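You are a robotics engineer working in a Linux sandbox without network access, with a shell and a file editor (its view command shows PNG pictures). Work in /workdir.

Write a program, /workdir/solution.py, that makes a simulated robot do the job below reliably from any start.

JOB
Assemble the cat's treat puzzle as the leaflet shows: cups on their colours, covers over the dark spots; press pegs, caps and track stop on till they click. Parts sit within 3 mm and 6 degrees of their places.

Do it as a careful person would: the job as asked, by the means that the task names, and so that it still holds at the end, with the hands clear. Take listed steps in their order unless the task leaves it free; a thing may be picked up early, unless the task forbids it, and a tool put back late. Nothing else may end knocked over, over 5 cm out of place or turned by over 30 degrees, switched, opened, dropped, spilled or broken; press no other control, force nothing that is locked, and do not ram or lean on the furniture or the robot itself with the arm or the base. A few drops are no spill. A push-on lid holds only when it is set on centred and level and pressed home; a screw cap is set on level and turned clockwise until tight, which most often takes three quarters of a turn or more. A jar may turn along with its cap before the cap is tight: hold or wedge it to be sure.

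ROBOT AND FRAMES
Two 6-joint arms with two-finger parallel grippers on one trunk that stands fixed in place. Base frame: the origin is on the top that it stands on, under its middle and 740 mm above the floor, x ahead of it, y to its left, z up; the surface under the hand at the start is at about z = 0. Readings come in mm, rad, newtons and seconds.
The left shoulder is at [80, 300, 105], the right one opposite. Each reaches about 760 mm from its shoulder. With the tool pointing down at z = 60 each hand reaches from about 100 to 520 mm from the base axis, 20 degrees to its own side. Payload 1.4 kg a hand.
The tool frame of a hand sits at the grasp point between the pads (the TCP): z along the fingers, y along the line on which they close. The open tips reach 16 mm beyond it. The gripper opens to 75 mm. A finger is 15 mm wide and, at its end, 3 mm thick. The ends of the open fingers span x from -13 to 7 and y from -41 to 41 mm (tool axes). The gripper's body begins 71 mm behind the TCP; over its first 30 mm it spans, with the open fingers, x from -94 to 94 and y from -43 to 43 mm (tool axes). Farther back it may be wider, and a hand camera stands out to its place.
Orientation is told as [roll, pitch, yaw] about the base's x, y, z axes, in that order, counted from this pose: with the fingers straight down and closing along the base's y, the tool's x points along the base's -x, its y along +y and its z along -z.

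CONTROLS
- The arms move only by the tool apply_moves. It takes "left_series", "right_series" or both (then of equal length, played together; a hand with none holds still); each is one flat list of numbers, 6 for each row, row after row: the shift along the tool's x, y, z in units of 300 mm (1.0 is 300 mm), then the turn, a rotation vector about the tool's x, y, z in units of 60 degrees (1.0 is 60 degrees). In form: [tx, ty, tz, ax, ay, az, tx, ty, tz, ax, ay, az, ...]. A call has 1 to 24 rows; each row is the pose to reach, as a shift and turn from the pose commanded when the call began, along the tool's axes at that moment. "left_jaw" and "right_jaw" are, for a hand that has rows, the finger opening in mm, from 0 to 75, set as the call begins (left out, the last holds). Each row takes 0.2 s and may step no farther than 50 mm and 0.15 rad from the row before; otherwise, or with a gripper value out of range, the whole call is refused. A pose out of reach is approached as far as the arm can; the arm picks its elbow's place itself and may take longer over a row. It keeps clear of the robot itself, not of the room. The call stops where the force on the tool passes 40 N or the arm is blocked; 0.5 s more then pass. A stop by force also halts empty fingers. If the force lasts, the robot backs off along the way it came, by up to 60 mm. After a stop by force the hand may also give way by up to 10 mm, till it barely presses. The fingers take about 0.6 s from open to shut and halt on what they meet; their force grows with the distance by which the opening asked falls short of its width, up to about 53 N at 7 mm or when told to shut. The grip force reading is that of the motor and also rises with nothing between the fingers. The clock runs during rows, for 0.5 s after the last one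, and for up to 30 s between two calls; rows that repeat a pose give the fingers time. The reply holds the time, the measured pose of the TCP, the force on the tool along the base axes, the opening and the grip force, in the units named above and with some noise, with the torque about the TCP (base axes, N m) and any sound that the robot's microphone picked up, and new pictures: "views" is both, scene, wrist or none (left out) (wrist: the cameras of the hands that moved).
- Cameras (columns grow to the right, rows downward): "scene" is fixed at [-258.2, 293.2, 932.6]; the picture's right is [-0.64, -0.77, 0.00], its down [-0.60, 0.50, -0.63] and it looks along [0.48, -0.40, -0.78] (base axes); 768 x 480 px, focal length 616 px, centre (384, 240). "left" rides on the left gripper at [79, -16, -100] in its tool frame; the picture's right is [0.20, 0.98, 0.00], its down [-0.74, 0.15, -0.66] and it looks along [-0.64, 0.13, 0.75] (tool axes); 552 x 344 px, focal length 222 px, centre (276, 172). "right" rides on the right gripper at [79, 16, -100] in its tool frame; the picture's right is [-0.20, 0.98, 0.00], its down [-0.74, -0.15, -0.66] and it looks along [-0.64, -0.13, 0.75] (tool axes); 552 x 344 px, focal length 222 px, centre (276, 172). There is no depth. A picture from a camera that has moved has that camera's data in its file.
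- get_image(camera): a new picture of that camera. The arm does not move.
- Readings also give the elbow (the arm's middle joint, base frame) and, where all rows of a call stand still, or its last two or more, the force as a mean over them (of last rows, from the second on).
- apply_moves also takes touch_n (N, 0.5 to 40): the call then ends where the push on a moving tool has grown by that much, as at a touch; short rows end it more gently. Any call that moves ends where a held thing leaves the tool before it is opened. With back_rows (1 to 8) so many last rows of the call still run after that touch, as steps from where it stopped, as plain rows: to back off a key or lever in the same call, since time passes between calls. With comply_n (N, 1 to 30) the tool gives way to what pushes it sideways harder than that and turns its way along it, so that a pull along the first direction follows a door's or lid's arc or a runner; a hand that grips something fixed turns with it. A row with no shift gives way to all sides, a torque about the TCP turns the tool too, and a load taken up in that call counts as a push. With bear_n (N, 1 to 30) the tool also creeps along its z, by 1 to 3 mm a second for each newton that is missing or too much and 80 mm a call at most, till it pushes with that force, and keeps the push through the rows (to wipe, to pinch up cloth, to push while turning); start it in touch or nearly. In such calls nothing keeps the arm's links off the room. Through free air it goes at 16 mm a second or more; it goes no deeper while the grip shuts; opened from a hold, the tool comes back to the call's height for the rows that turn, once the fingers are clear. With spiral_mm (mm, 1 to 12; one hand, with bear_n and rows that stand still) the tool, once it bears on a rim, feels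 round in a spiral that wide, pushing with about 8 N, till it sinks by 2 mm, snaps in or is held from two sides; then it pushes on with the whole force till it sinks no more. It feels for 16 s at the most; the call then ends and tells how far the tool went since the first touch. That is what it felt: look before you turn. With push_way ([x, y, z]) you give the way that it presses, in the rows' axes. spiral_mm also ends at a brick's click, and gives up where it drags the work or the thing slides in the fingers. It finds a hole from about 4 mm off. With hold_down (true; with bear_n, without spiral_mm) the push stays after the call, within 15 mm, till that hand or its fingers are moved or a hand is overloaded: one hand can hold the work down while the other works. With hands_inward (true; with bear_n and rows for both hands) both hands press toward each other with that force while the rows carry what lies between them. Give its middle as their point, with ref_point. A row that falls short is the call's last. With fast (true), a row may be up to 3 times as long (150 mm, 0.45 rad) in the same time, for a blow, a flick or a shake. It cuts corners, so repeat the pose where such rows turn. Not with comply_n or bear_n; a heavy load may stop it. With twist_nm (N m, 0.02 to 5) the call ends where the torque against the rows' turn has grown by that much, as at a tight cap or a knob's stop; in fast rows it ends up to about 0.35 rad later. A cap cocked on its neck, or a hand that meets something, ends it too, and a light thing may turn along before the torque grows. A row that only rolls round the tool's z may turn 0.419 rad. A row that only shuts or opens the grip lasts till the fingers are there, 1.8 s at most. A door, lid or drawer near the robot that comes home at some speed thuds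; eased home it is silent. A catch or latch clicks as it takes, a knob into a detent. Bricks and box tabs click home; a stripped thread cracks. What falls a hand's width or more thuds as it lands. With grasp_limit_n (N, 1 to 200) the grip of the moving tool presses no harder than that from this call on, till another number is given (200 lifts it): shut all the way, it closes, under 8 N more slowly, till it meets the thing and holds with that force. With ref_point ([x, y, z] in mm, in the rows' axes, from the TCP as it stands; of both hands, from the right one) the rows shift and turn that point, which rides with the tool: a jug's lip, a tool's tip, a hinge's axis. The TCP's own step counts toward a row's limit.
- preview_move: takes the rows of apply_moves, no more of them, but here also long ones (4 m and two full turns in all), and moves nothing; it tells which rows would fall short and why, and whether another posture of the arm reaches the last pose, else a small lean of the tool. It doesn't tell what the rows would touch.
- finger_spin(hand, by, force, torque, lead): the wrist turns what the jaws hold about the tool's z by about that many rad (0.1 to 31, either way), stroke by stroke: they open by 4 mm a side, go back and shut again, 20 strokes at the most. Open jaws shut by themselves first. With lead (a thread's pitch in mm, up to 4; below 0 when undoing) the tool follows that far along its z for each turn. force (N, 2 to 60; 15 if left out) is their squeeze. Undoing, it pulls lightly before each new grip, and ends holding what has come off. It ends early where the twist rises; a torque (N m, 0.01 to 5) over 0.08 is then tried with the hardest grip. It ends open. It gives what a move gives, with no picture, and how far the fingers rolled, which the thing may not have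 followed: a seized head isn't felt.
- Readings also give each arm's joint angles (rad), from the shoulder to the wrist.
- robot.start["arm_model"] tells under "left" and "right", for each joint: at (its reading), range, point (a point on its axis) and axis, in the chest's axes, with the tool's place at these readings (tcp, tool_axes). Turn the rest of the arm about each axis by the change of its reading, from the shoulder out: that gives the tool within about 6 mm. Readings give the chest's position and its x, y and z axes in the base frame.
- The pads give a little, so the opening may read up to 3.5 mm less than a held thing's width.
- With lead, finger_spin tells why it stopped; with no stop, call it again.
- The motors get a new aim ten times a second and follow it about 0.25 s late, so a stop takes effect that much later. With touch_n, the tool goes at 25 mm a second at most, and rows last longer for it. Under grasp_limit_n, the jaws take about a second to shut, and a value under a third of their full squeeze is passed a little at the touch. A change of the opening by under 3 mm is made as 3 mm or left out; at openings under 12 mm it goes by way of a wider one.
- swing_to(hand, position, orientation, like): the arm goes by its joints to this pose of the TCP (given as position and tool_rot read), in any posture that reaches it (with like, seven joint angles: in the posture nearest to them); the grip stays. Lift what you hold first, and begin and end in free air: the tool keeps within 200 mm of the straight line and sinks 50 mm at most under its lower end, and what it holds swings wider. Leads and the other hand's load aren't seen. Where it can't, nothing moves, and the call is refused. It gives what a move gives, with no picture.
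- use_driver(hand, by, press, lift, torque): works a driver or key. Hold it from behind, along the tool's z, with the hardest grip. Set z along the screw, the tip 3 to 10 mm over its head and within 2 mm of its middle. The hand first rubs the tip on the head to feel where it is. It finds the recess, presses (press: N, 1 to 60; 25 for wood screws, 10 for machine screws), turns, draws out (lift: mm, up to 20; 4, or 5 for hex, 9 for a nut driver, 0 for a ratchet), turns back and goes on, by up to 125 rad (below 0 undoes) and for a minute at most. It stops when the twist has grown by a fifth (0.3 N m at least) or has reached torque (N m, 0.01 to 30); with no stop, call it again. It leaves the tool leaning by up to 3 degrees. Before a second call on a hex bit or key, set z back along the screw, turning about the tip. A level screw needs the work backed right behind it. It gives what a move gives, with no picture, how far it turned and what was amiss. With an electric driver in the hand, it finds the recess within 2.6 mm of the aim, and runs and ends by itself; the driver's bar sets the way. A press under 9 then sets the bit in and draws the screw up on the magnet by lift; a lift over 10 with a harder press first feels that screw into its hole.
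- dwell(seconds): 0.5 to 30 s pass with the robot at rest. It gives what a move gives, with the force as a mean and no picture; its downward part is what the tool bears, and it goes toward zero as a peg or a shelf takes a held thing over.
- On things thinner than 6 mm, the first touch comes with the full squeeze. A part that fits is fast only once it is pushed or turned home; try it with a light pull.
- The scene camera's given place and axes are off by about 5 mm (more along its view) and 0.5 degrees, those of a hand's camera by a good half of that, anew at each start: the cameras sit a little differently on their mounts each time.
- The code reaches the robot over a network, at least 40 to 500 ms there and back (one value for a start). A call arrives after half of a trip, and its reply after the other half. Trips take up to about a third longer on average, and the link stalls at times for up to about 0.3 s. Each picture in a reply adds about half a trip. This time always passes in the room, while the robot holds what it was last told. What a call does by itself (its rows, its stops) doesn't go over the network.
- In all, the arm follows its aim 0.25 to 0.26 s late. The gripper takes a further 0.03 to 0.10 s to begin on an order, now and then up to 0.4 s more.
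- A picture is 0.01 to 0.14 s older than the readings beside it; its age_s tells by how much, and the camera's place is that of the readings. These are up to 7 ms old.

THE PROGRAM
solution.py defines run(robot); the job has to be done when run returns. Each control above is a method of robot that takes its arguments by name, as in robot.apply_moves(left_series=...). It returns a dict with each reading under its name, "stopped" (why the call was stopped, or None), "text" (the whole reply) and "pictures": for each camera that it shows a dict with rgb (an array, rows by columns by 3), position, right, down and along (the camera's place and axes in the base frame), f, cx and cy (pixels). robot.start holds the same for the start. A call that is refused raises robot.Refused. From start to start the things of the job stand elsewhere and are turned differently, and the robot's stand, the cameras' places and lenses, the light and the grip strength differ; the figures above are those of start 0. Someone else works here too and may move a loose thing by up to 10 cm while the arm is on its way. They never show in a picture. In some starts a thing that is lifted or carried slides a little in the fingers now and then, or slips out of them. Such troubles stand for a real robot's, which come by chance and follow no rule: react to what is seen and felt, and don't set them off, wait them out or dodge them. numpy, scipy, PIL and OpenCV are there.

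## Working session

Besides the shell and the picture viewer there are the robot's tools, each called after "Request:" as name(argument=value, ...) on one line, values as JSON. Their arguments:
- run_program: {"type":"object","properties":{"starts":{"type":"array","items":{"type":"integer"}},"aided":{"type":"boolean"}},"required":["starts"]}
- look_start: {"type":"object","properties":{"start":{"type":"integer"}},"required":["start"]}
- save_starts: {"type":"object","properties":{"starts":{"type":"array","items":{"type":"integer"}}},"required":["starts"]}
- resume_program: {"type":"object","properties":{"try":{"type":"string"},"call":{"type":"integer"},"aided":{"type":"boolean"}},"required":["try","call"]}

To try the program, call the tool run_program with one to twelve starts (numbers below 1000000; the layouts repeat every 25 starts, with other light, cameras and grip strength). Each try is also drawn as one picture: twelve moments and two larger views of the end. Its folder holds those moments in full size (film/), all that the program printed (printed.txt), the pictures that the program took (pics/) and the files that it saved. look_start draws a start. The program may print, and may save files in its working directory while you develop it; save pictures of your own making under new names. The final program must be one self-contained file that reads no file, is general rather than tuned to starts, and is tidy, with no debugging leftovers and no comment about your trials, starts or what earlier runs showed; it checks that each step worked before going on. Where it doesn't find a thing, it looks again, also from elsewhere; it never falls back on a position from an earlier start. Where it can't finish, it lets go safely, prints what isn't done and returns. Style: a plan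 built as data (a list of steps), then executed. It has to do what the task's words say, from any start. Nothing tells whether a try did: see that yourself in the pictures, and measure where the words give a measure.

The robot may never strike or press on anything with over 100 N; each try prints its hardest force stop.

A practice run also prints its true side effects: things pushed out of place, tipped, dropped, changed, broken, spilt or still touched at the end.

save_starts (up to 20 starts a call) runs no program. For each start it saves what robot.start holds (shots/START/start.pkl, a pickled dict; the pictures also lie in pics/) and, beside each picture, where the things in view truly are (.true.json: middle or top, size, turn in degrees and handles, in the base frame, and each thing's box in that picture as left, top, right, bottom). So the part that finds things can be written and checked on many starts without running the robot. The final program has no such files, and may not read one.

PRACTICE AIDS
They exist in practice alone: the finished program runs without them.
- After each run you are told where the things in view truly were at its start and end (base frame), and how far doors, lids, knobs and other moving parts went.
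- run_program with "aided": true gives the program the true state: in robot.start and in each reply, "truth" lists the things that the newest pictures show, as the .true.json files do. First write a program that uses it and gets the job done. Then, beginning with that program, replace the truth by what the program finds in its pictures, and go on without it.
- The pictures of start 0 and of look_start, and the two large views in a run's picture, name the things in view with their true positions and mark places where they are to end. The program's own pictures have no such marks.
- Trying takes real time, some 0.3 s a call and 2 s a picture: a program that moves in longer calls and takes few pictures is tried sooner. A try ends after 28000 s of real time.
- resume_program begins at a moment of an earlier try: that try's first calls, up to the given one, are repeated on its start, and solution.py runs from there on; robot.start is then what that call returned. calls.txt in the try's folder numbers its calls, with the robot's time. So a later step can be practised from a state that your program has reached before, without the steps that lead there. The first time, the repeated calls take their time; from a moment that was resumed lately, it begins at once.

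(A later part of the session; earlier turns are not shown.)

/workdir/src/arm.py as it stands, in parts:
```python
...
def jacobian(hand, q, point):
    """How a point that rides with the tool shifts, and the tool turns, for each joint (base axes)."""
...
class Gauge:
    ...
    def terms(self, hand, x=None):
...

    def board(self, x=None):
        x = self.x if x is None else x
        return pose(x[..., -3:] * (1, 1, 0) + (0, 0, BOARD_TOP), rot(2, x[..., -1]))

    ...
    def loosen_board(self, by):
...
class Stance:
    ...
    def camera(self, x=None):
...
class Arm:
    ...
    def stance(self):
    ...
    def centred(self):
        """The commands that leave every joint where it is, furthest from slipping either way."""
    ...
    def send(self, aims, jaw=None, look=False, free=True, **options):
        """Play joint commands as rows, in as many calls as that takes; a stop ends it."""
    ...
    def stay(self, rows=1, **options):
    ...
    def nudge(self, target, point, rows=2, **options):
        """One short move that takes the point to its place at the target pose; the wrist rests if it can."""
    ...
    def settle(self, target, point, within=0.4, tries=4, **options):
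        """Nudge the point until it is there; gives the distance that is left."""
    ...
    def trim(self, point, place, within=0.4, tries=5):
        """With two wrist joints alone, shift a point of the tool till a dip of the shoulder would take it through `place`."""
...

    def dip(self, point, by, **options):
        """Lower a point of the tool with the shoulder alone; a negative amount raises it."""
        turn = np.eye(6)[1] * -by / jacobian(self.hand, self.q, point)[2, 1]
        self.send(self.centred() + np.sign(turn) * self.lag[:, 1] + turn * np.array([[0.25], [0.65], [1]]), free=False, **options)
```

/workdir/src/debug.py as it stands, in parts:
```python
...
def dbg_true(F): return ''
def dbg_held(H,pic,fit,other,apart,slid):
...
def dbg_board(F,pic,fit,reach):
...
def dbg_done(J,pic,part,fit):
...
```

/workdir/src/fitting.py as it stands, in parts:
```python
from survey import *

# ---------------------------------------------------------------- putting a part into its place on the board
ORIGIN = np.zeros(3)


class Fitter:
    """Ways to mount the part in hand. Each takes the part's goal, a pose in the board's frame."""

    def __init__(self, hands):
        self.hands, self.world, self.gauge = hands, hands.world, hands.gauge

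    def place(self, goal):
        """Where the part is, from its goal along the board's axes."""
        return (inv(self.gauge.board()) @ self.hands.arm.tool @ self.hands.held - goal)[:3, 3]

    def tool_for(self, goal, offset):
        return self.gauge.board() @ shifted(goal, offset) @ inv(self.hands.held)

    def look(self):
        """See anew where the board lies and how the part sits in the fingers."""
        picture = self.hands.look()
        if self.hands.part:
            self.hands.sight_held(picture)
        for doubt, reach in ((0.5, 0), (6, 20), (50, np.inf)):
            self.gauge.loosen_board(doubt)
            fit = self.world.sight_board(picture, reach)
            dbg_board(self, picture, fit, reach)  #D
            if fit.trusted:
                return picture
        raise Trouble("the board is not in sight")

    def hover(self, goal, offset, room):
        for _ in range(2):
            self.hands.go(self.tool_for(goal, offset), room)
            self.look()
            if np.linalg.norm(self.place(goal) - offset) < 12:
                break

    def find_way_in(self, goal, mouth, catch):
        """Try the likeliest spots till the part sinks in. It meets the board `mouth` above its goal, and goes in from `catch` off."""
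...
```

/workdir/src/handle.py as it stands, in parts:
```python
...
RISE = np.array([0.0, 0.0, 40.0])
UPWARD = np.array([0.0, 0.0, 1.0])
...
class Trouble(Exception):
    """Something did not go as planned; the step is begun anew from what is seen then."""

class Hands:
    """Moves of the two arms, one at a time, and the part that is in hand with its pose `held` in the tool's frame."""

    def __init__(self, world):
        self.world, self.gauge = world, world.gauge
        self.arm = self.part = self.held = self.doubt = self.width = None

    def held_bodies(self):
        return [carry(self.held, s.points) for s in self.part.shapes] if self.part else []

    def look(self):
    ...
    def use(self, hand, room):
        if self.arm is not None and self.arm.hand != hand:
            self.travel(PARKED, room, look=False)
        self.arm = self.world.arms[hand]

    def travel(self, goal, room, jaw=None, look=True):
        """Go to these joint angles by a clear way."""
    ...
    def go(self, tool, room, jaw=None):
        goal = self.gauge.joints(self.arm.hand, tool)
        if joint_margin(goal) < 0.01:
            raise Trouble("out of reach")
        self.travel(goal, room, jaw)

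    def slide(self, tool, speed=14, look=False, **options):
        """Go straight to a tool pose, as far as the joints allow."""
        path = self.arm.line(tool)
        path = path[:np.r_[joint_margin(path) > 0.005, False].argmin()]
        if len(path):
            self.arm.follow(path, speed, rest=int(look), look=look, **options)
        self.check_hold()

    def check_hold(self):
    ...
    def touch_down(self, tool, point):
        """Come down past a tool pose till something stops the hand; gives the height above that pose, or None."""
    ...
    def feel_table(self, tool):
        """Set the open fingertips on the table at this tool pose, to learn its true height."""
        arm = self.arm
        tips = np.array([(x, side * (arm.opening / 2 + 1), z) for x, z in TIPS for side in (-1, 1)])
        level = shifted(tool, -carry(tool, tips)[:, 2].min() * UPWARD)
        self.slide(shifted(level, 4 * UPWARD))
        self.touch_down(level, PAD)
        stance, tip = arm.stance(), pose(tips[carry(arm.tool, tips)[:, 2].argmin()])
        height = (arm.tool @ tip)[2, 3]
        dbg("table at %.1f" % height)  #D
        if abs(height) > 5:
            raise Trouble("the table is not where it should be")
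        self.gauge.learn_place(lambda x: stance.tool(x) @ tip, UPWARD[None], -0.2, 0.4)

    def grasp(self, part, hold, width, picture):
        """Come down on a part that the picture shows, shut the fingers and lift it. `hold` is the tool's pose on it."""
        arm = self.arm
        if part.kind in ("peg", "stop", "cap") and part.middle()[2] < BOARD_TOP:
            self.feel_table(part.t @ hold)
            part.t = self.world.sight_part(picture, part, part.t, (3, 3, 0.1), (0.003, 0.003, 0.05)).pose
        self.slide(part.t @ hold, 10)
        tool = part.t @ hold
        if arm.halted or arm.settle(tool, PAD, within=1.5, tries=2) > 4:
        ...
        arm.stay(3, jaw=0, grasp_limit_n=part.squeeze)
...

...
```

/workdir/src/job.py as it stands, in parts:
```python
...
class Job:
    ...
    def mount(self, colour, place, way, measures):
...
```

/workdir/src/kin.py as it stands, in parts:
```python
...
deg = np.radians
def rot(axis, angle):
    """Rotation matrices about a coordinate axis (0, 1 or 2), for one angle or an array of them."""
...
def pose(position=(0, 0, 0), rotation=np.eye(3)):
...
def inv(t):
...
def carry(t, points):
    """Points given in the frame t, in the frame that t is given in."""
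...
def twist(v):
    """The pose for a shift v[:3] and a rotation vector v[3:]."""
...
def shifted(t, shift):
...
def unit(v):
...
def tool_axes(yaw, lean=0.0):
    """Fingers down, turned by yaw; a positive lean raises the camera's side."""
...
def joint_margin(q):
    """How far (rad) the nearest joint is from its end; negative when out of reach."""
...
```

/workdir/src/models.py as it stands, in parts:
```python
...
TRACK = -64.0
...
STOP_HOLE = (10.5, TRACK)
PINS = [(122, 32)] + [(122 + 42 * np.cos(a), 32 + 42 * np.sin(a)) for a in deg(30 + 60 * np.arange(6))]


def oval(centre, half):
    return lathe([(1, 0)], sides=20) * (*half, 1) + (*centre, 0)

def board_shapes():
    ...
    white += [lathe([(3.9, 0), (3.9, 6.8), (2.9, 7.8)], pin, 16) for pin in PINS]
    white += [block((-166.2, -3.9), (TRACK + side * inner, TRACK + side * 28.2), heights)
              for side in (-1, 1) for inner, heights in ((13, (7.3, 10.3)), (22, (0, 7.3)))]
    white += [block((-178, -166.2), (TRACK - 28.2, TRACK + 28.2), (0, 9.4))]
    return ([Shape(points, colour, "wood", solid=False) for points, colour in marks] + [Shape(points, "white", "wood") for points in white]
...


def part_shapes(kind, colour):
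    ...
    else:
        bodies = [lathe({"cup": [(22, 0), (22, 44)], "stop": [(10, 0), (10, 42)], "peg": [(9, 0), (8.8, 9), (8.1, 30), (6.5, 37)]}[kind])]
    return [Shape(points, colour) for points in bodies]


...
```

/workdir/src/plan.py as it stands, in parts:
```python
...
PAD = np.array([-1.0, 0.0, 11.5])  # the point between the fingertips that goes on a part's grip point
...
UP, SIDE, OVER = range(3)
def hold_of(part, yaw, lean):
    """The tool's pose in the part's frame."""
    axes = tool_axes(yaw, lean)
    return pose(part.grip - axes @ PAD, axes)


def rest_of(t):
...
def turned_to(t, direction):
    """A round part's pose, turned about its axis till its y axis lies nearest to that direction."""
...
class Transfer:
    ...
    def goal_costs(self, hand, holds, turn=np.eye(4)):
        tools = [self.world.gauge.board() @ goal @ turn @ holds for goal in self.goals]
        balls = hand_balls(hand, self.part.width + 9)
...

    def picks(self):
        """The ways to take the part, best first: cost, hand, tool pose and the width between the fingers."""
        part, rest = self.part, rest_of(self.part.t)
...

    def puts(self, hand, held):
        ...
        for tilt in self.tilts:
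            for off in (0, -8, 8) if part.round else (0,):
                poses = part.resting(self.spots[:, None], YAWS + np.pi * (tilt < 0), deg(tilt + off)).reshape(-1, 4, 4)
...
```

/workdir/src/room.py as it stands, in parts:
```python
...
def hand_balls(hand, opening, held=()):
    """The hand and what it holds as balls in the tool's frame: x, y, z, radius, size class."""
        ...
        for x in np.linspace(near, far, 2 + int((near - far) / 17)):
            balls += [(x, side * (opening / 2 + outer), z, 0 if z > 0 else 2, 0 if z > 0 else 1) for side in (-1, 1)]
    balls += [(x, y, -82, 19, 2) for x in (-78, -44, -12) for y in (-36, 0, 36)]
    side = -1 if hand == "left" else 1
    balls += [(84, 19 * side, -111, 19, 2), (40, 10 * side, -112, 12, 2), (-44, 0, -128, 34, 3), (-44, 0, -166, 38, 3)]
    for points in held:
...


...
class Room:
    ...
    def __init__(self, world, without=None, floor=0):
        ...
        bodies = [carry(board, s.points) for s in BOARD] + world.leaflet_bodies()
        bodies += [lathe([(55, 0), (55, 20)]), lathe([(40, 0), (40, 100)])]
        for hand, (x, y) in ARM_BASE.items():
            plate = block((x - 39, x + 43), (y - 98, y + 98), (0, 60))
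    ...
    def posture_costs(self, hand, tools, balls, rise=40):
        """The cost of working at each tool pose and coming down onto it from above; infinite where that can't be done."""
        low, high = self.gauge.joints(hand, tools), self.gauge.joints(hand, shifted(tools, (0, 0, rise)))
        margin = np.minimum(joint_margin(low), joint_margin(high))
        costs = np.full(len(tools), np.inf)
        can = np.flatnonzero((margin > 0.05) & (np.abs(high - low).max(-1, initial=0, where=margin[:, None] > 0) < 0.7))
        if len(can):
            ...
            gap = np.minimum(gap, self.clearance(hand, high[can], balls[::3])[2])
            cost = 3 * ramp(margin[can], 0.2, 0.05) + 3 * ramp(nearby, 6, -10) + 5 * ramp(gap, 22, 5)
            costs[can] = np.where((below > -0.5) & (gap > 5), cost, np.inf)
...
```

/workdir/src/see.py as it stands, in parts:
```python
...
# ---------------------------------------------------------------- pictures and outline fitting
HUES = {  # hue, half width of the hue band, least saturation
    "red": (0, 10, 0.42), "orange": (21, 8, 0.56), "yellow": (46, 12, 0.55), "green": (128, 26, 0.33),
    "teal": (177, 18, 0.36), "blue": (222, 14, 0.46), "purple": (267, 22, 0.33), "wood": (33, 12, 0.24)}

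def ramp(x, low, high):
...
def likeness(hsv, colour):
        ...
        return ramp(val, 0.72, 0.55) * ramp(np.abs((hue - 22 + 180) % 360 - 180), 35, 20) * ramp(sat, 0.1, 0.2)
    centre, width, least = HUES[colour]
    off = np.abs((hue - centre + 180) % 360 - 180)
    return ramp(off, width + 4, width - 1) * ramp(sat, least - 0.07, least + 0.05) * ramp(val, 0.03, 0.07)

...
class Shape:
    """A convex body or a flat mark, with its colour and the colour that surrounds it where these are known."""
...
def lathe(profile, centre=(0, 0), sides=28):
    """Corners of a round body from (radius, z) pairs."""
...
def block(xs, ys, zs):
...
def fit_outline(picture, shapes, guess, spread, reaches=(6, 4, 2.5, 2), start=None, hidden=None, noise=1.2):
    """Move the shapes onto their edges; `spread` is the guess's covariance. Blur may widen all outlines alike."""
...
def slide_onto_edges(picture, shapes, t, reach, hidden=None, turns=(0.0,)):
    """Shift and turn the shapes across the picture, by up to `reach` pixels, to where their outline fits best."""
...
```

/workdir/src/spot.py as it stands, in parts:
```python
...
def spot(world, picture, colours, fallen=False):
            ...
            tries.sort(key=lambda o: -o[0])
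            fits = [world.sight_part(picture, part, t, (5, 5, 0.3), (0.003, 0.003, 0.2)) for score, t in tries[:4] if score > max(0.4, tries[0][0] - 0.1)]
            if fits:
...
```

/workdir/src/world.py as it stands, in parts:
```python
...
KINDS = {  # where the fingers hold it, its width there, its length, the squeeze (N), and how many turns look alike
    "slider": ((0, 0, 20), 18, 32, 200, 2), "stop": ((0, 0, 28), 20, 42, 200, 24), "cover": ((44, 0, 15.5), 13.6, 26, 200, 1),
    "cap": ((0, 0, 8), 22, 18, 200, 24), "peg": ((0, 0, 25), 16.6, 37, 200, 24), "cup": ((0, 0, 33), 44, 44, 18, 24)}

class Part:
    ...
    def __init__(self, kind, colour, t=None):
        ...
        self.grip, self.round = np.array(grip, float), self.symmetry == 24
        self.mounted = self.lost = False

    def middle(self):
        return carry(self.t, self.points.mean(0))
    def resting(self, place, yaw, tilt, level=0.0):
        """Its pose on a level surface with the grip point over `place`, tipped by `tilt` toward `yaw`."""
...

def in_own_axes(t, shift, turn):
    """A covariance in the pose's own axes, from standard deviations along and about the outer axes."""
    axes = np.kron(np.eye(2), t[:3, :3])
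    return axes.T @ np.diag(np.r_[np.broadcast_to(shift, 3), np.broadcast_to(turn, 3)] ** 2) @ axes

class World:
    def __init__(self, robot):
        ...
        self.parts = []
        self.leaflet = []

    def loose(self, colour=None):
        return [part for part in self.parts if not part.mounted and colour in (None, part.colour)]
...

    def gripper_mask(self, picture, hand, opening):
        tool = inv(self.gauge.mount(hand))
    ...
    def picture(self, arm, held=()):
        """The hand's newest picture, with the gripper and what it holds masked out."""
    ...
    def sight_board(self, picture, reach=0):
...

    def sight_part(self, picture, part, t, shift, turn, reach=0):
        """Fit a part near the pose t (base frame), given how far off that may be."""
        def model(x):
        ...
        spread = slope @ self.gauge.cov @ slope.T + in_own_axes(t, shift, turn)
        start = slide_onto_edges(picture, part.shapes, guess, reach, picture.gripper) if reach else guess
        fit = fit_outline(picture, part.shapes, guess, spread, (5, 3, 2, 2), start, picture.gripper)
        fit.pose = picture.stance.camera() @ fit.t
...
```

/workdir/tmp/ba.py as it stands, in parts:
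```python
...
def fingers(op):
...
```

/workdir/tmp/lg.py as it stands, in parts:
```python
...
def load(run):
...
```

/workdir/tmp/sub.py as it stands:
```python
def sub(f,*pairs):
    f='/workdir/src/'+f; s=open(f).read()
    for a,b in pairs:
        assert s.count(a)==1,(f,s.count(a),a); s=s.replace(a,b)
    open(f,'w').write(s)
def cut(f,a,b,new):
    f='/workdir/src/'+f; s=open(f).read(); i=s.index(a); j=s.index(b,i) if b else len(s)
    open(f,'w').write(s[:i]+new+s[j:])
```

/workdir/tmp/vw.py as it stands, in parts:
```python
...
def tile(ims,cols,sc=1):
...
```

```bash
cd /workdir/tmp; cp -r ../src ../src_v1; cat > e1.py <<'E'
from sub import *
sub('see.py',
('''HUES = {  # hue, half width of the hue band, least saturation
    "red": (0, 10, 0.42), "orange": (21, 8, 0.56), "yellow": (46, 12, 0.55), "green": (128, 26, 0.33),
    "teal": (177, 18, 0.36), "blue": (222, 14, 0.46), "purple": (267, 22, 0.33), "wood": (33, 12, 0.24)}''',
'''HUES = {  # hue, half width of the hue band, least saturation, and how bright light shifts the hue and the saturation
    "red": (0, 10, 0.42, 0, 0), "orange": (19, 7, 0.64, 8, -0.1), "yellow": (45, 12, 0.58, 5, -0.1), "green": (128, 26, 0.33, 0, 0),
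    "teal": (177, 18, 0.36, 0, 0), "blue": (222, 14, 0.46, 0, 0), "purple": (267, 22, 0.33, 0, 0), "wood": (33, 12, 0.24, 0, 0)}'''),
('''    centre, width, least = HUES[colour]
    off = np.abs((hue - centre + 180) % 360 - 180)
    return ramp(off, width + 4, width - 1) * ramp(sat, least - 0.07, least + 0.05) * ramp(val, 0.03, 0.07)''',
'''    centre, width, least, drift, fade = HUES[colour]
    bright = ramp(val, 0.45, 0.85)
    off = np.abs((hue - centre - drift * bright + 180) % 360 - 180)
    return ramp(off, width + 4, width - 1) * ramp(sat - fade * bright, least - 0.07, least + 0.05) * ramp(val, 0.03, 0.07)'''))
sub('models.py',
('''PINS = [(122, 32)] + [(122 + 42 * np.cos(a), 32 + 42 * np.sin(a)) for a in deg(30 + 60 * np.arange(6))]
''','''PINS = [(122, 32)] + [(122 + 42 * np.cos(a), 32 + 42 * np.sin(a)) for a in deg(30 + 60 * np.arange(6))]
RAILS = [block((-166.2, -3.9), (TRACK + side * inner, TRACK + side * 28.2), heights)
         for side in (-1, 1) for inner, heights in ((13, (7.3, 10.3)), (22, (0, 7.3)))]
PROFILES = {"cup": [(22, 0), (22, 44)], "stop": [(10, 0), (10, 42)], "peg": [(9, 0), (8.95, 11), (8.45, 22), (7.3, 33.5), (6.45, 36), (5.3, 37)]}
'''),
('''    white += [block((-166.2, -3.9), (TRACK + side * inner, TRACK + side * 28.2), heights)
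              for side in (-1, 1) for inner, heights in ((13, (7.3, 10.3)), (22, (0, 7.3)))]
    white += [block(''','''    white += RAILS + [block('''),
('''[lathe({"cup": [(22, 0), (22, 44)], "stop": [(10, 0), (10, 42)], "peg": [(9, 0), (8.8, 9), (8.1, 30), (6.5, 37)]}[kind])]''','[lathe(PROFILES[kind])]'))
sub('arm.py',
('''    def board(self, x=None):''','''    def margin(self, hand, q):
        """How far the nearest joint is from its end, truly or by its reading."""
        return np.minimum(joint_margin(q), joint_margin(q - self.terms(hand)[0]))

    def board(self, x=None):'''),
('''    def dip(self, point, by''','''    def stir(self, point, reach):
        """Circle a point of the tool with the wrist, out to `reach` mm, while the other joints keep their load."""
        lever = np.linalg.norm(jacobian(self.hand, self.q, point)[:3, 3:5], axis=0)
        angles, radii = np.arange(16) * 1.2, np.linspace(1.5, reach, 16)[:, None]
        aims = np.tile(self.aim, (17, 1))
        aims[:16, 3:5] += np.c_[np.cos(angles), np.sin(angles)] * (radii / lever + self.lag[3:5, 1])
        self.send(aims, free=False)

    def dip(self, point, by'''))
sub('world.py',
('''"stop": ((0, 0, 28), 20''','''"stop": ((0, 0, 30), 20'''),
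('''"peg": ((0, 0, 25), 16.6, 37, 200, 24), "cup": ((0, 0, 33), 44, 44, 18, 24)}''','''"peg": ((0, 0, 29), 17, 37, 200, 24), "cup": ((0, 0, 33), 44, 44, 30, 24)}'''),
('''        self.mounted = self.lost = False
''','''        self.mounted = self.lost = False
        self.failures = 0
'''),
('''def in_own_axes(t, shift, turn):
    """A covariance in the pose's own axes, from standard deviations along and about the outer axes."""
    axes = np.kron(np.eye(2), t[:3, :3])
''','''def in_own_axes(t, shift, turn, pivot=None):
    """A covariance in the pose's own axes, from standard deviations along the outer axes and about them (through a pivot)."""
    axes = np.kron(np.eye(2), t[:3, :3])
    if pivot is not None:
        axes[3:, :3] = np.cross(np.eye(3), t[:3, 3] - pivot) @ t[:3, :3]
'''),
('''        self.leaflet = []
''','''        self.leaflet = []
        self.blocked = []
'''),
('''    def gripper_mask(self''','''    def in_place(self, part, t, picture):
        """The part's shapes at the pose t on the board: cut off at the board's top, and masked by what may hide or mimic them."""
        eye = (inv(self.gauge.board()) @ picture.stance.camera())[:3, 3]
        far = np.linalg.norm(carry(t, part.points.mean(0)) - eye)
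        bodies = [(carry(p.t, s.points), p.colour) for p in self.parts if p.mounted and p is not part for s in p.shapes]
        masks = [b for b, colour in bodies if colour == part.colour or np.linalg.norm(b.mean(0) - eye) < far - 10] + RAILS * (part.kind == "slider")
        own = [Shape(np.maximum(s.points, (-99, -99, -t[2, 3])), s.colour, solid=s.solid, weight=s.weight) for s in part.shapes]
        return own + [Shape(carry(inv(t), points), None, weight=0) for points in masks]

    def gripper_mask(self'''),
('''    def sight_part(self, picture, part, t, shift, turn, reach=0):
        """Fit a part near''','''    def sight_part(self, picture, shapes, t, shift, turn, reach=0):
        """Fit a part's shapes near'''),
('slide_onto_edges(picture, part.shapes, guess, reach, picture.gripper)','slide_onto_edges(picture, shapes, guess, reach, picture.gripper)'),
('fit_outline(picture, part.shapes, guess, spread, (5, 3, 2, 2)','fit_outline(picture, shapes, guess, spread, (5, 3, 2, 2)'))
sub('spot.py',('world.sight_part(picture, part, t,','world.sight_part(picture, part.shapes, t,'))
sub('room.py',
('''outer), z, 0 if z > 0 else 2, 0 if z > 0 else 1)''','''outer), z, 0 if z > 0 else 2 - 0.14 * (z + 8), 0 if z > 0 else 1)'''),
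('(x, y, -82, 19, 2)','(x, y, -82, 23, 2)'),('(84, 19 * side, -111, 19, 2)','(84, 19 * side, -111, 21, 2)'),
('''        bodies += [lathe([(55, 0), (55, 20)]), lathe([(40, 0), (40, 100)])]
''','''        bodies += [lathe([(55, 0), (55, 20)]), lathe([(40, 0), (40, 100)])] + [lathe([(25, 0), (25, 44)], place[:2]) for place in world.blocked]
'''),
('np.minimum(joint_margin(low), joint_margin(high))','np.minimum(self.gauge.margin(hand, low), self.gauge.margin(hand, high))'),
('(margin > 0.05) &','(margin > 0.035) &'),('ramp(margin[can], 0.2, 0.05)','ramp(margin[can], 0.18, 0.035)'))
sub('plan.py',
('''    """The tool's pose in the part's frame."""
    axes = tool_axes(yaw, lean)
    return pose(part.grip - axes @ PAD, axes)
''','''    """The tool's pose in the part's frame. From above, a peg is held low down, where it is hardly tapered."""
    axes = tool_axes(yaw, lean)
    return pose(part.grip - (0, 0, 14 * (part.kind == "peg" and abs(lean) < deg(40))) - axes @ PAD, axes)


def board_costs(room, hand, part, tools):
    """The cost of holding the part at each of these tool poses, given in the board's frame."""
    leans = np.arccos(np.clip(-tools[:, 2, 2], -1, 1))
    costs = room.posture_costs(hand, room.gauge.board() @ tools, hand_balls(hand, part.width + 9)) + (leans / 0.13) ** 2
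    return costs + (part.kind == "cover") * (2 * tools[:, 0, 0] ** 2 + 3 * ramp(tools[:, 0, 0], 0, 1))
'''),
('for off in (0, -8, 8) if','for off in (0, -4, 4, -8, 8) if'))
cut('plan.py','        tools = [self.world.gauge.board() @ goal','\n    def picks','''        return np.max([board_costs(self.room, hand, self.part, goal @ turn @ holds) for goal in self.goals], 0)
''')
E
python e1.py; python - <<'E'
import sys; sys.path.insert(0,'/workdir/src')
from world import *
t=pose((3,4,20),rot(1,.5)@rot(2,1)); C=in_own_axes(t,1e-6,(1e-6,.01,1e-6),np.array([0,0,5.]))
w,v=np.linalg.eigh(C); d=v[:,-1]*np.sqrt(w[-1]); print(carry(t@twist(d)@inv(t),(0,0,5.)), carry(t@twist(d)@inv(t),(0,0,25.)))
E
```

```text
[0. 0. 5.] [ 0.2  0.  25. ]
```

```bash
cd /workdir/tmp; cat > e2.py <<'E'
from sub import *
sub('handle.py',
('''class Hands:
    """Moves of the two arms, one at a time, and the part that is in hand with its pose `held` in the tool's frame."""
''','''class Shifted(Trouble):
    """The part has moved in the fingers, and its new pose there is known."""


class Hands:
    """Moves of the two arms, one at a time, and the part that is in hand.

    `taken` is its pose in the tool's frame when it was gripped, `held` the same as the newest picture has it."""
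'''),
('self.held = self.doubt = self.width','self.taken = self.held = self.width'),
('''        if self.arm is not None and self.arm.hand != hand:
            self.travel(PARKED, room, look=False)
''','''        if self.arm is not None and self.arm.hand != hand:
            self.travel(PARKED, room, look=False)
            self.world.arms[hand].synced = False
'''),
('if joint_margin(goal) < 0.01:','if self.gauge.margin(self.arm.hand, goal) < 0.005:'),
('np.r_[joint_margin(path) > 0.005, False]','np.r_[self.gauge.margin(self.arm.hand, path) > 0, False]'),
('''        self.touch_down(level, PAD)
        stance''','''        felt = self.touch_down(level, PAD)
        stance'''),
('if abs(height) > 5:','if felt is None or height > 5:'))
cut('handle.py','    def grasp(self',None,'''    def grasp(self, part, t, hold, width):
        """Come down on a part at the pose t and shut the fingers. `hold` is the tool's pose on it."""
        arm, tool = self.arm, t @ hold
        self.slide(tool, 10)
        if arm.halted or arm.settle(tool, PAD, within=1.5, tries=2) > 4:
            raise Trouble("the hand did not get down to the part")
        arm.stay(3 if part.squeeze > 60 else 9, jaw=0, grasp_limit_n=part.squeeze)
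        for _ in range(3):
            if arm.reply[arm.hand + "_grip_force"] < 0.7 * min(part.squeeze, 40):
                arm.stay(3)
        held, self.width = inv(arm.tool) @ t, arm.opening
        dbg("grasp", (inv(tool) @ arm.tool)[:3, 3], "opening", arm.opening, arm.reply[arm.hand + "_grip_force"])  #D
        if not width - 5 < arm.opening < width + 3:
            arm.stay(3, jaw=width + 15, grasp_limit_n=200)
            raise Trouble("the fingers did not close on the part")
        if part.round and width == part.width:
            held = turned_to(held, (0, 1, 0))
            held = held @ pose(part.grip, rot(0, -np.arcsin(-held[1, 2]))) @ pose(-part.grip)
        held[1, 3] -= carry(held, part.grip if width == part.width else (0, 0, part.length / 2))[1]
        self.part, self.taken, self.held = part, held, held

    def pick_up(self, part, hold, width, picture):
        """Grasp and lift a part that the picture shows; for a low one, the table's height is felt first."""
        if part.middle()[2] < 14 and part.round:
            self.feel_table(part.t @ hold)
            part.t = self.world.sight_part(picture, part.shapes, part.t, (3, 3, 0.1), (0.003, 0.003, 0.05)).pose
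        self.grasp(part, part.t, hold, width)
        self.slide(shifted(part.t @ hold, RISE), look=True)
        self.sight_held(self.look(), part.shapes, slack=1.0)
        self.taken = self.held

    def sight_held(self, picture, shapes, slack=0.5):
        """Refine the pose of the part in hand, and search for it if it is not there; True if it has moved in the fingers."""
        eye = inv(self.gauge.mount(self.arm.hand))
        plain = [Shape(s.points, None, solid=s.solid, weight=s.weight) for s in shapes]

        def fit_near(held, slide, swing, start=None):
            spread = in_own_axes(held, (slide, 0.3, slide), (0.015, swing, 0.03), PAD)
            return fit_outline(picture, plain, eye @ held, spread, (3, 2, 2), start, picture.gripper)

        near = fit = fit_near(self.taken, slack, 0.045)
        if near.share < 0.7:
            swung = pose(PAD, rot(1, deg(np.arange(-60, 61, 10)))) @ pose(-PAD) @ self.taken
            others = [fit_near(held, 4, 0.1, slide_onto_edges(picture, shapes, eye @ held, 14, picture.gripper)) for held in swung]
            others = [f for f in others if f.share > max(0.65, near.share + 0.2) and f.agree > max(near.agree, 24)]
            fit = max(others, key=lambda f: f.agree * f.share, default=near)
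        dbg_held(self, picture, shapes, near, fit)  #D
        before, self.held = self.held, inv(eye) @ fit.t
        if fit is not near:
            self.taken = self.held
        return fit is not near and np.linalg.norm(carry(self.held, self.part.points) - carry(before, self.part.points), axis=1).max() > 3

    def release(self, clear=13):
        """Let go of the part where it is, and rise."""
        arm, part = self.arm, self.part
        part.t, self.part = arm.tool @ self.held, None
        arm.stay(2, jaw=self.width + clear + 2, grasp_limit_n=200)
        for _ in range(3):
            if arm.opening < arm.jaw - 2:
                arm.stay(2)
        self.slide(shifted(arm.tool, RISE), look=True)

    def set_down(self, t, room):
        """Put the part in hand on the table at the pose t."""
        part = self.part
        self.go(shifted(t @ inv(self.held), RISE * 0.7), room)
        if self.sight_held(self.look(), part.shapes):
            raise Shifted("the part has shifted in the fingers")
        tool = t @ inv(self.held)
        self.slide(shifted(tool, 3 * UPWARD), 10)
        height = self.touch_down(tool, PAD)
        dbg("down at", height)  #D
        if height is not None and height > 9:
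            self.world.blocked.append(carry(t, part.grip))
            raise Trouble("the place is not free")
        self.release()
        rest = rest_of(part.t)
        tilt = rest * 90 + 4 * (rest == SIDE and part.kind == "peg")
        part.t = part.resting(carry(part.t, part.grip), np.arctan2(*part.t[1::-1, 2 if rest == SIDE else 0]) + np.pi * (rest == OVER), deg(tilt))
''')
open('/workdir/src/fitting.py','w').write('''from survey import *

# ---------------------------------------------------------------- putting a part into its place on the board
FLEX = 0.135  # mm that the arm bends for each newton, unseen by its readings
KNUCKLE = np.array([-0.5, 0.0, 16.0])  # the middle of the shut fingers' ends


class Fitter:
    """Ways to mount the part in hand. Each takes the part's goal, a pose in the board's frame."""

    def __init__(self, hands):
        self.hands, self.world, self.gauge = hands, hands.world, hands.gauge
        self.bias = np.zeros(3)

    def on_board(self):
        """The pose of the part in hand in the board's frame."""
        return shifted(inv(self.gauge.board()) @ self.hands.arm.tool @ self.hands.held, self.bias)

    def place(self, goal):
        """Where the part is, from its goal along the board's axes."""
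        return (self.on_board() - goal)[:3, 3]

    def tool_for(self, goal, offset):
        return self.gauge.board() @ shifted(goal, offset - self.bias) @ inv(self.hands.held)

    def learn_height(self, above):
        """Take in a touch that came this much early. A camera errs mostly along its line of sight."""
        sight = (self.on_board() - inv(self.gauge.board()) @ self.hands.arm.stance().camera())[:3, 3]
        self.bias = self.bias - 0.6 * np.clip(above, -4, 4) * unit(sight) / min(unit(sight)[2], -0.6)

    def look(self):
        """See anew where the board lies and how the part sits in the fingers."""
        hands = self.hands
        picture = hands.look()
        moved = hands.part and hands.sight_held(picture, self.world.in_place(hands.part, self.on_board(), picture))
        for doubt, reach in ((0.5, 0), (6, 20), (50, np.inf)):
            self.gauge.loosen_board(doubt)
            fit = self.world.sight_board(picture, reach)
            dbg_board(self, picture, fit, reach)  #D
            if fit.trusted and moved:
                raise Shifted("the part has shifted in the fingers")
            if fit.trusted:
                return picture
        raise Trouble("the board is not in sight")

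    def hover(self, goal, offset, room):
        self.bias, self.hands.arm.clicks = np.zeros(3), 0
        for _ in range(2):
            self.hands.go(self.tool_for(goal, offset), room)
            self.look()
            if np.linalg.norm(self.place(goal) - offset) < 12:
                break

    def sink(self, goal, mouth, seat):
        """Let the part bear lightly on its place and stir it where it sticks; True once it has come down to its seat."""
        arm, point = self.hands.arm, self.hands.held[:3, 3]
        arm.dip(point, self.place(goal)[2] - mouth + 5.5)
        level, stirred = mouth, False
        for _ in range(10):
            self.hands.check_hold()
            height = self.place(goal)[2]
            dbg("  sink", self.place(goal), "stirred" * stirred, dbg_true(self))  #D
            if arm.clicks or height < seat + 1 + 0.15 * (mouth - seat):
                return True
            if height < level - 2.2:
                level, stirred = height, False
                arm.nudge(shifted(arm.tool, -min(height - seat + 4, 8) * UPWARD), point, rows=3, free=False)
            elif not stirred and not arm.halted:
                stirred = True
                arm.stir(point, 4.5)
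            else:
                break
        if level == mouth:
            self.learn_height(height - mouth + 0.8)
        return False

    def find_way_in(self, goal, mouth, seat):
        """Try the likeliest spots till the part goes in. It meets the board `mouth` above its goal and sinks to `seat` by itself."""
        hands, arm = self.hands, self.hands.arm
        spots = block(*[np.arange(-5, 5.1, 0.4)] * 2, (0,))
        caught = ramp(np.linalg.norm(spots[:, None] - spots, axis=-1), 2.2, 0.4)
        odds = np.exp(-np.linalg.norm(spots, axis=1) / 0.7)
        for _ in range(8):
            spot = spots[(caught @ odds).argmax()]
            for _ in range(3):
                hands.slide(self.tool_for(goal, spot + (0, 0, mouth + 3.5)), 10, look=True)
                self.look()
                off, tilt = self.place(goal) - spot, np.arccos(min(self.on_board()[2, 2], 1))
                if 1.2 < off[2] - mouth < 7 and np.linalg.norm(off[:2]) < 4 and tilt < deg(2.5):
                    break
            arm.trim(hands.held[:3, 3], carry(self.gauge.board(), goal[:3, 3] - self.bias + spot + (0, 0, mouth - 0.5)))
            dbg("aimed", spot[:2], self.place(goal), "tilt", np.degrees(tilt), "bias", self.bias)  #D
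            if self.sink(goal, mouth, seat):
                self.look()
                off = self.place(goal)
                dbg("in", off, dbg_true(self))  #D
                if arm.clicks or (np.linalg.norm(off[:2]) < 4 and off[2] < mouth - 1.5):
                    return
            odds *= 1 - 0.8 * caught[(caught @ odds).argmax()]
            arm.dip(hands.held[:3, 3], min(self.place(goal)[2] - mouth, 0) - 3)
        raise Trouble("the part found no way in")

    def press(self, point, forces, travel):
        """Push a point of the tool down harder and harder, till something clicks or it has gone too far; then ease off."""
        arm = self.hands.arm
        give = jacobian(arm.hand, arm.q, point)[2] / STIFFNESS
        rest, top, force = arm.centred(), carry(arm.tool, point)[2], 0
        for stronger in forces:
            if arm.clicks or arm.halted or top - carry(arm.tool, point)[2] > travel + 1.3 * FLEX * force + 3:
                break
            arm.send(rest - give * np.linspace(force, stronger, 3)[1:, None], free=False)
            force = stronger
            dbg("press", force, top - carry(arm.tool, point)[2], arm.reply[arm.hand + "_ft_force"], arm.clicks, dbg_true(self))  #D
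        arm.stay(2)
        return arm.clicks > 0

    def leave(self, part, t):
        """Let go of a part that should now have the pose t on the board; True if it is seen there or near by."""
        if self.hands.part:
            self.hands.release(9)
        part.t, part.mounted, part.lost = t, True, False
        return self.inspect(part, self.look())

    def inspect(self, part, picture):
        """Fit a mounted part in a picture; False if it is not seen."""
        board = self.gauge.board()
        fit = self.world.sight_part(picture, self.world.in_place(part, part.t, picture), board @ part.t, (2.5, 2.5, 0.4), (0.01, 0.01, 0.08), 10)
        dbg_done(self, picture, part, fit)  #D
        if fit.share < 0.4 or fit.agree < 15:
            return False
        part.t = inv(board) @ fit.pose
        return True

    def disown(self, part, why):
        """A part that was left on the board is not mounted after all."""
        part.t, part.mounted = self.gauge.board() @ part.t, False
        raise Trouble(why)

    def snap_on(self, goal, room, mouth, seat, top):
        """Set the part on its pin and press it home: in the grip first, else with the shut fingertips on its top."""
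        hands, part = self.hands, self.hands.part
        self.hover(goal, (0, 0, mouth + 18), room)
        self.find_way_in(goal, mouth, seat)
        if not self.press(hands.held[:3, 3], (13, 20, 26, 32), seat):
            axes = hands.arm.tool[:3, :3]
            if not self.leave(part, shifted(goal, (0, 0, seat))) or np.linalg.norm((part.t - goal)[:2, 3]) > 3:
                self.disown(part, "the part did not get onto its pin")
            tool = pose(carry(self.gauge.board() @ goal, (0, 0, top + seat)) - axes @ KNUCKLE, axes)
            hands.slide(shifted(tool, 10 * UPWARD), jaw=0)
            hands.arm.settle(shifted(tool, 4 * UPWARD), KNUCKLE, within=1.0)
            hands.touch_down(tool, KNUCKLE)
            clicked = self.press(KNUCKLE, (15, 23, 30, 36, 42), seat)
            hands.slide(shifted(hands.arm.tool, RISE), look=True)
            if not clicked:
                self.disown(part, "the part did not click")
        self.leave(part, goal)
        part.t = goal

    def drop_in(self, goal, room, mouth, lead=0):
        """Lower the part into a loose fit; a thinner pin may lead the way, from `lead` above the mouth."""
        part = self.hands.part
        self.hover(goal, (0, 0, mouth + lead + 15), room)
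        if lead:
            self.hands.slide(self.tool_for(goal, (0, 0, mouth + lead + 3)), 10)
        self.find_way_in(goal, mouth, 0)
        self.hands.touch_down(self.tool_for(goal, self.place(goal) * (1, 1, 0)), self.hands.held[:3, 3])
        if not self.leave(part, goal) or np.linalg.norm((part.t - goal)[:2, 3]) > 3.5:
            self.disown(part, "the part is not seated")

    def slide_in(self, goal, room, entry):
        """Set the part on the board at `entry` along the track, and push it from there to its goal."""
        hands = self.hands
        start, mouth = entry - goal[0, 3], TRACK_MOUTH - goal[0, 3]
        self.hover(goal, (start, 0, 22), room)
        hands.slide(self.tool_for(goal, (start, 0, 3)), 10)
        height = hands.touch_down(self.tool_for(goal, (start, 0, 0)), hands.held[:3, 3])
        dbg("slider down", height)  #D
        if height is None:
            raise Trouble("the board was not felt")
        self.learn_height(height + 0.3)
        for side in (0, 0, 1.2, -1.2, 0, 2.2, -2.2, 0):
            hands.slide(self.tool_for(goal, (mouth + 4, side, -0.5)), 6, look=True, free=False)
            self.look()
            if abs(self.place(goal)[1] - side) > 0.9:
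                hands.arm.nudge(self.tool_for(goal, (mouth + 4, side, -0.5)), hands.held[:3, 3], free=False)
            dbg("at mouth", side, self.place(goal) - (mouth, 0, 0))  #D
            hands.slide(self.tool_for(goal, (mouth - 9, side, -0.8)), 5, free=False)
            dbg("entered", self.place(goal) - (mouth, 0, 0), dbg_true(self))  #D
            if self.place(goal)[0] < mouth - 4:
                return self.slide_along(goal)
        raise Trouble("the slider found no way in")

    def slide_along(self, goal):
        """Push a slider along the track toward its goal in short strokes, easing off where it sticks, and leave it."""
        hands, part, stuck = self.hands, self.hands.part, 0
        try:
            while abs(self.place(goal)[0]) > 0.9 and stuck < 3:
                along = self.place(goal)[0]
                aim = along - np.clip(along, -20, 20)
                hands.slide(self.tool_for(goal, (aim, 0, 0)), 7, look=abs(aim) < 20, free=False)
                dbg("slid", aim, self.place(goal), dbg_true(self))  #D
                stuck += 0.1 + 0.6 * (abs(along) < 3)
                if abs(self.place(goal)[0] - aim) > 7:
                    stuck += 0.7
                    hands.slide(self.tool_for(goal, (self.place(goal)[0] + 3 * np.sign(along), 0, 0.5)), 5, look=True, free=False)
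                    self.look()
                elif abs(aim) < 20:
                    self.look()
        except Trouble as trouble:
            print("slider:", trouble)
        self.leave(part, shifted(goal, self.place(goal) * (1, 0, 0)))

    def swing(self, goal):
        """Turn a cover about its post to its goal, and leave it."""
        hands = self.hands
        hands.slide(self.tool_for(goal, (0, 0, 0)), 5, free=False)
        hands.arm.settle(self.tool_for(goal, (0, 0, 0)), PAD, within=1.0, tries=2, free=False)
        self.leave(hands.part, goal)
''')
E
python e2.py
```

```text
(no output)
```

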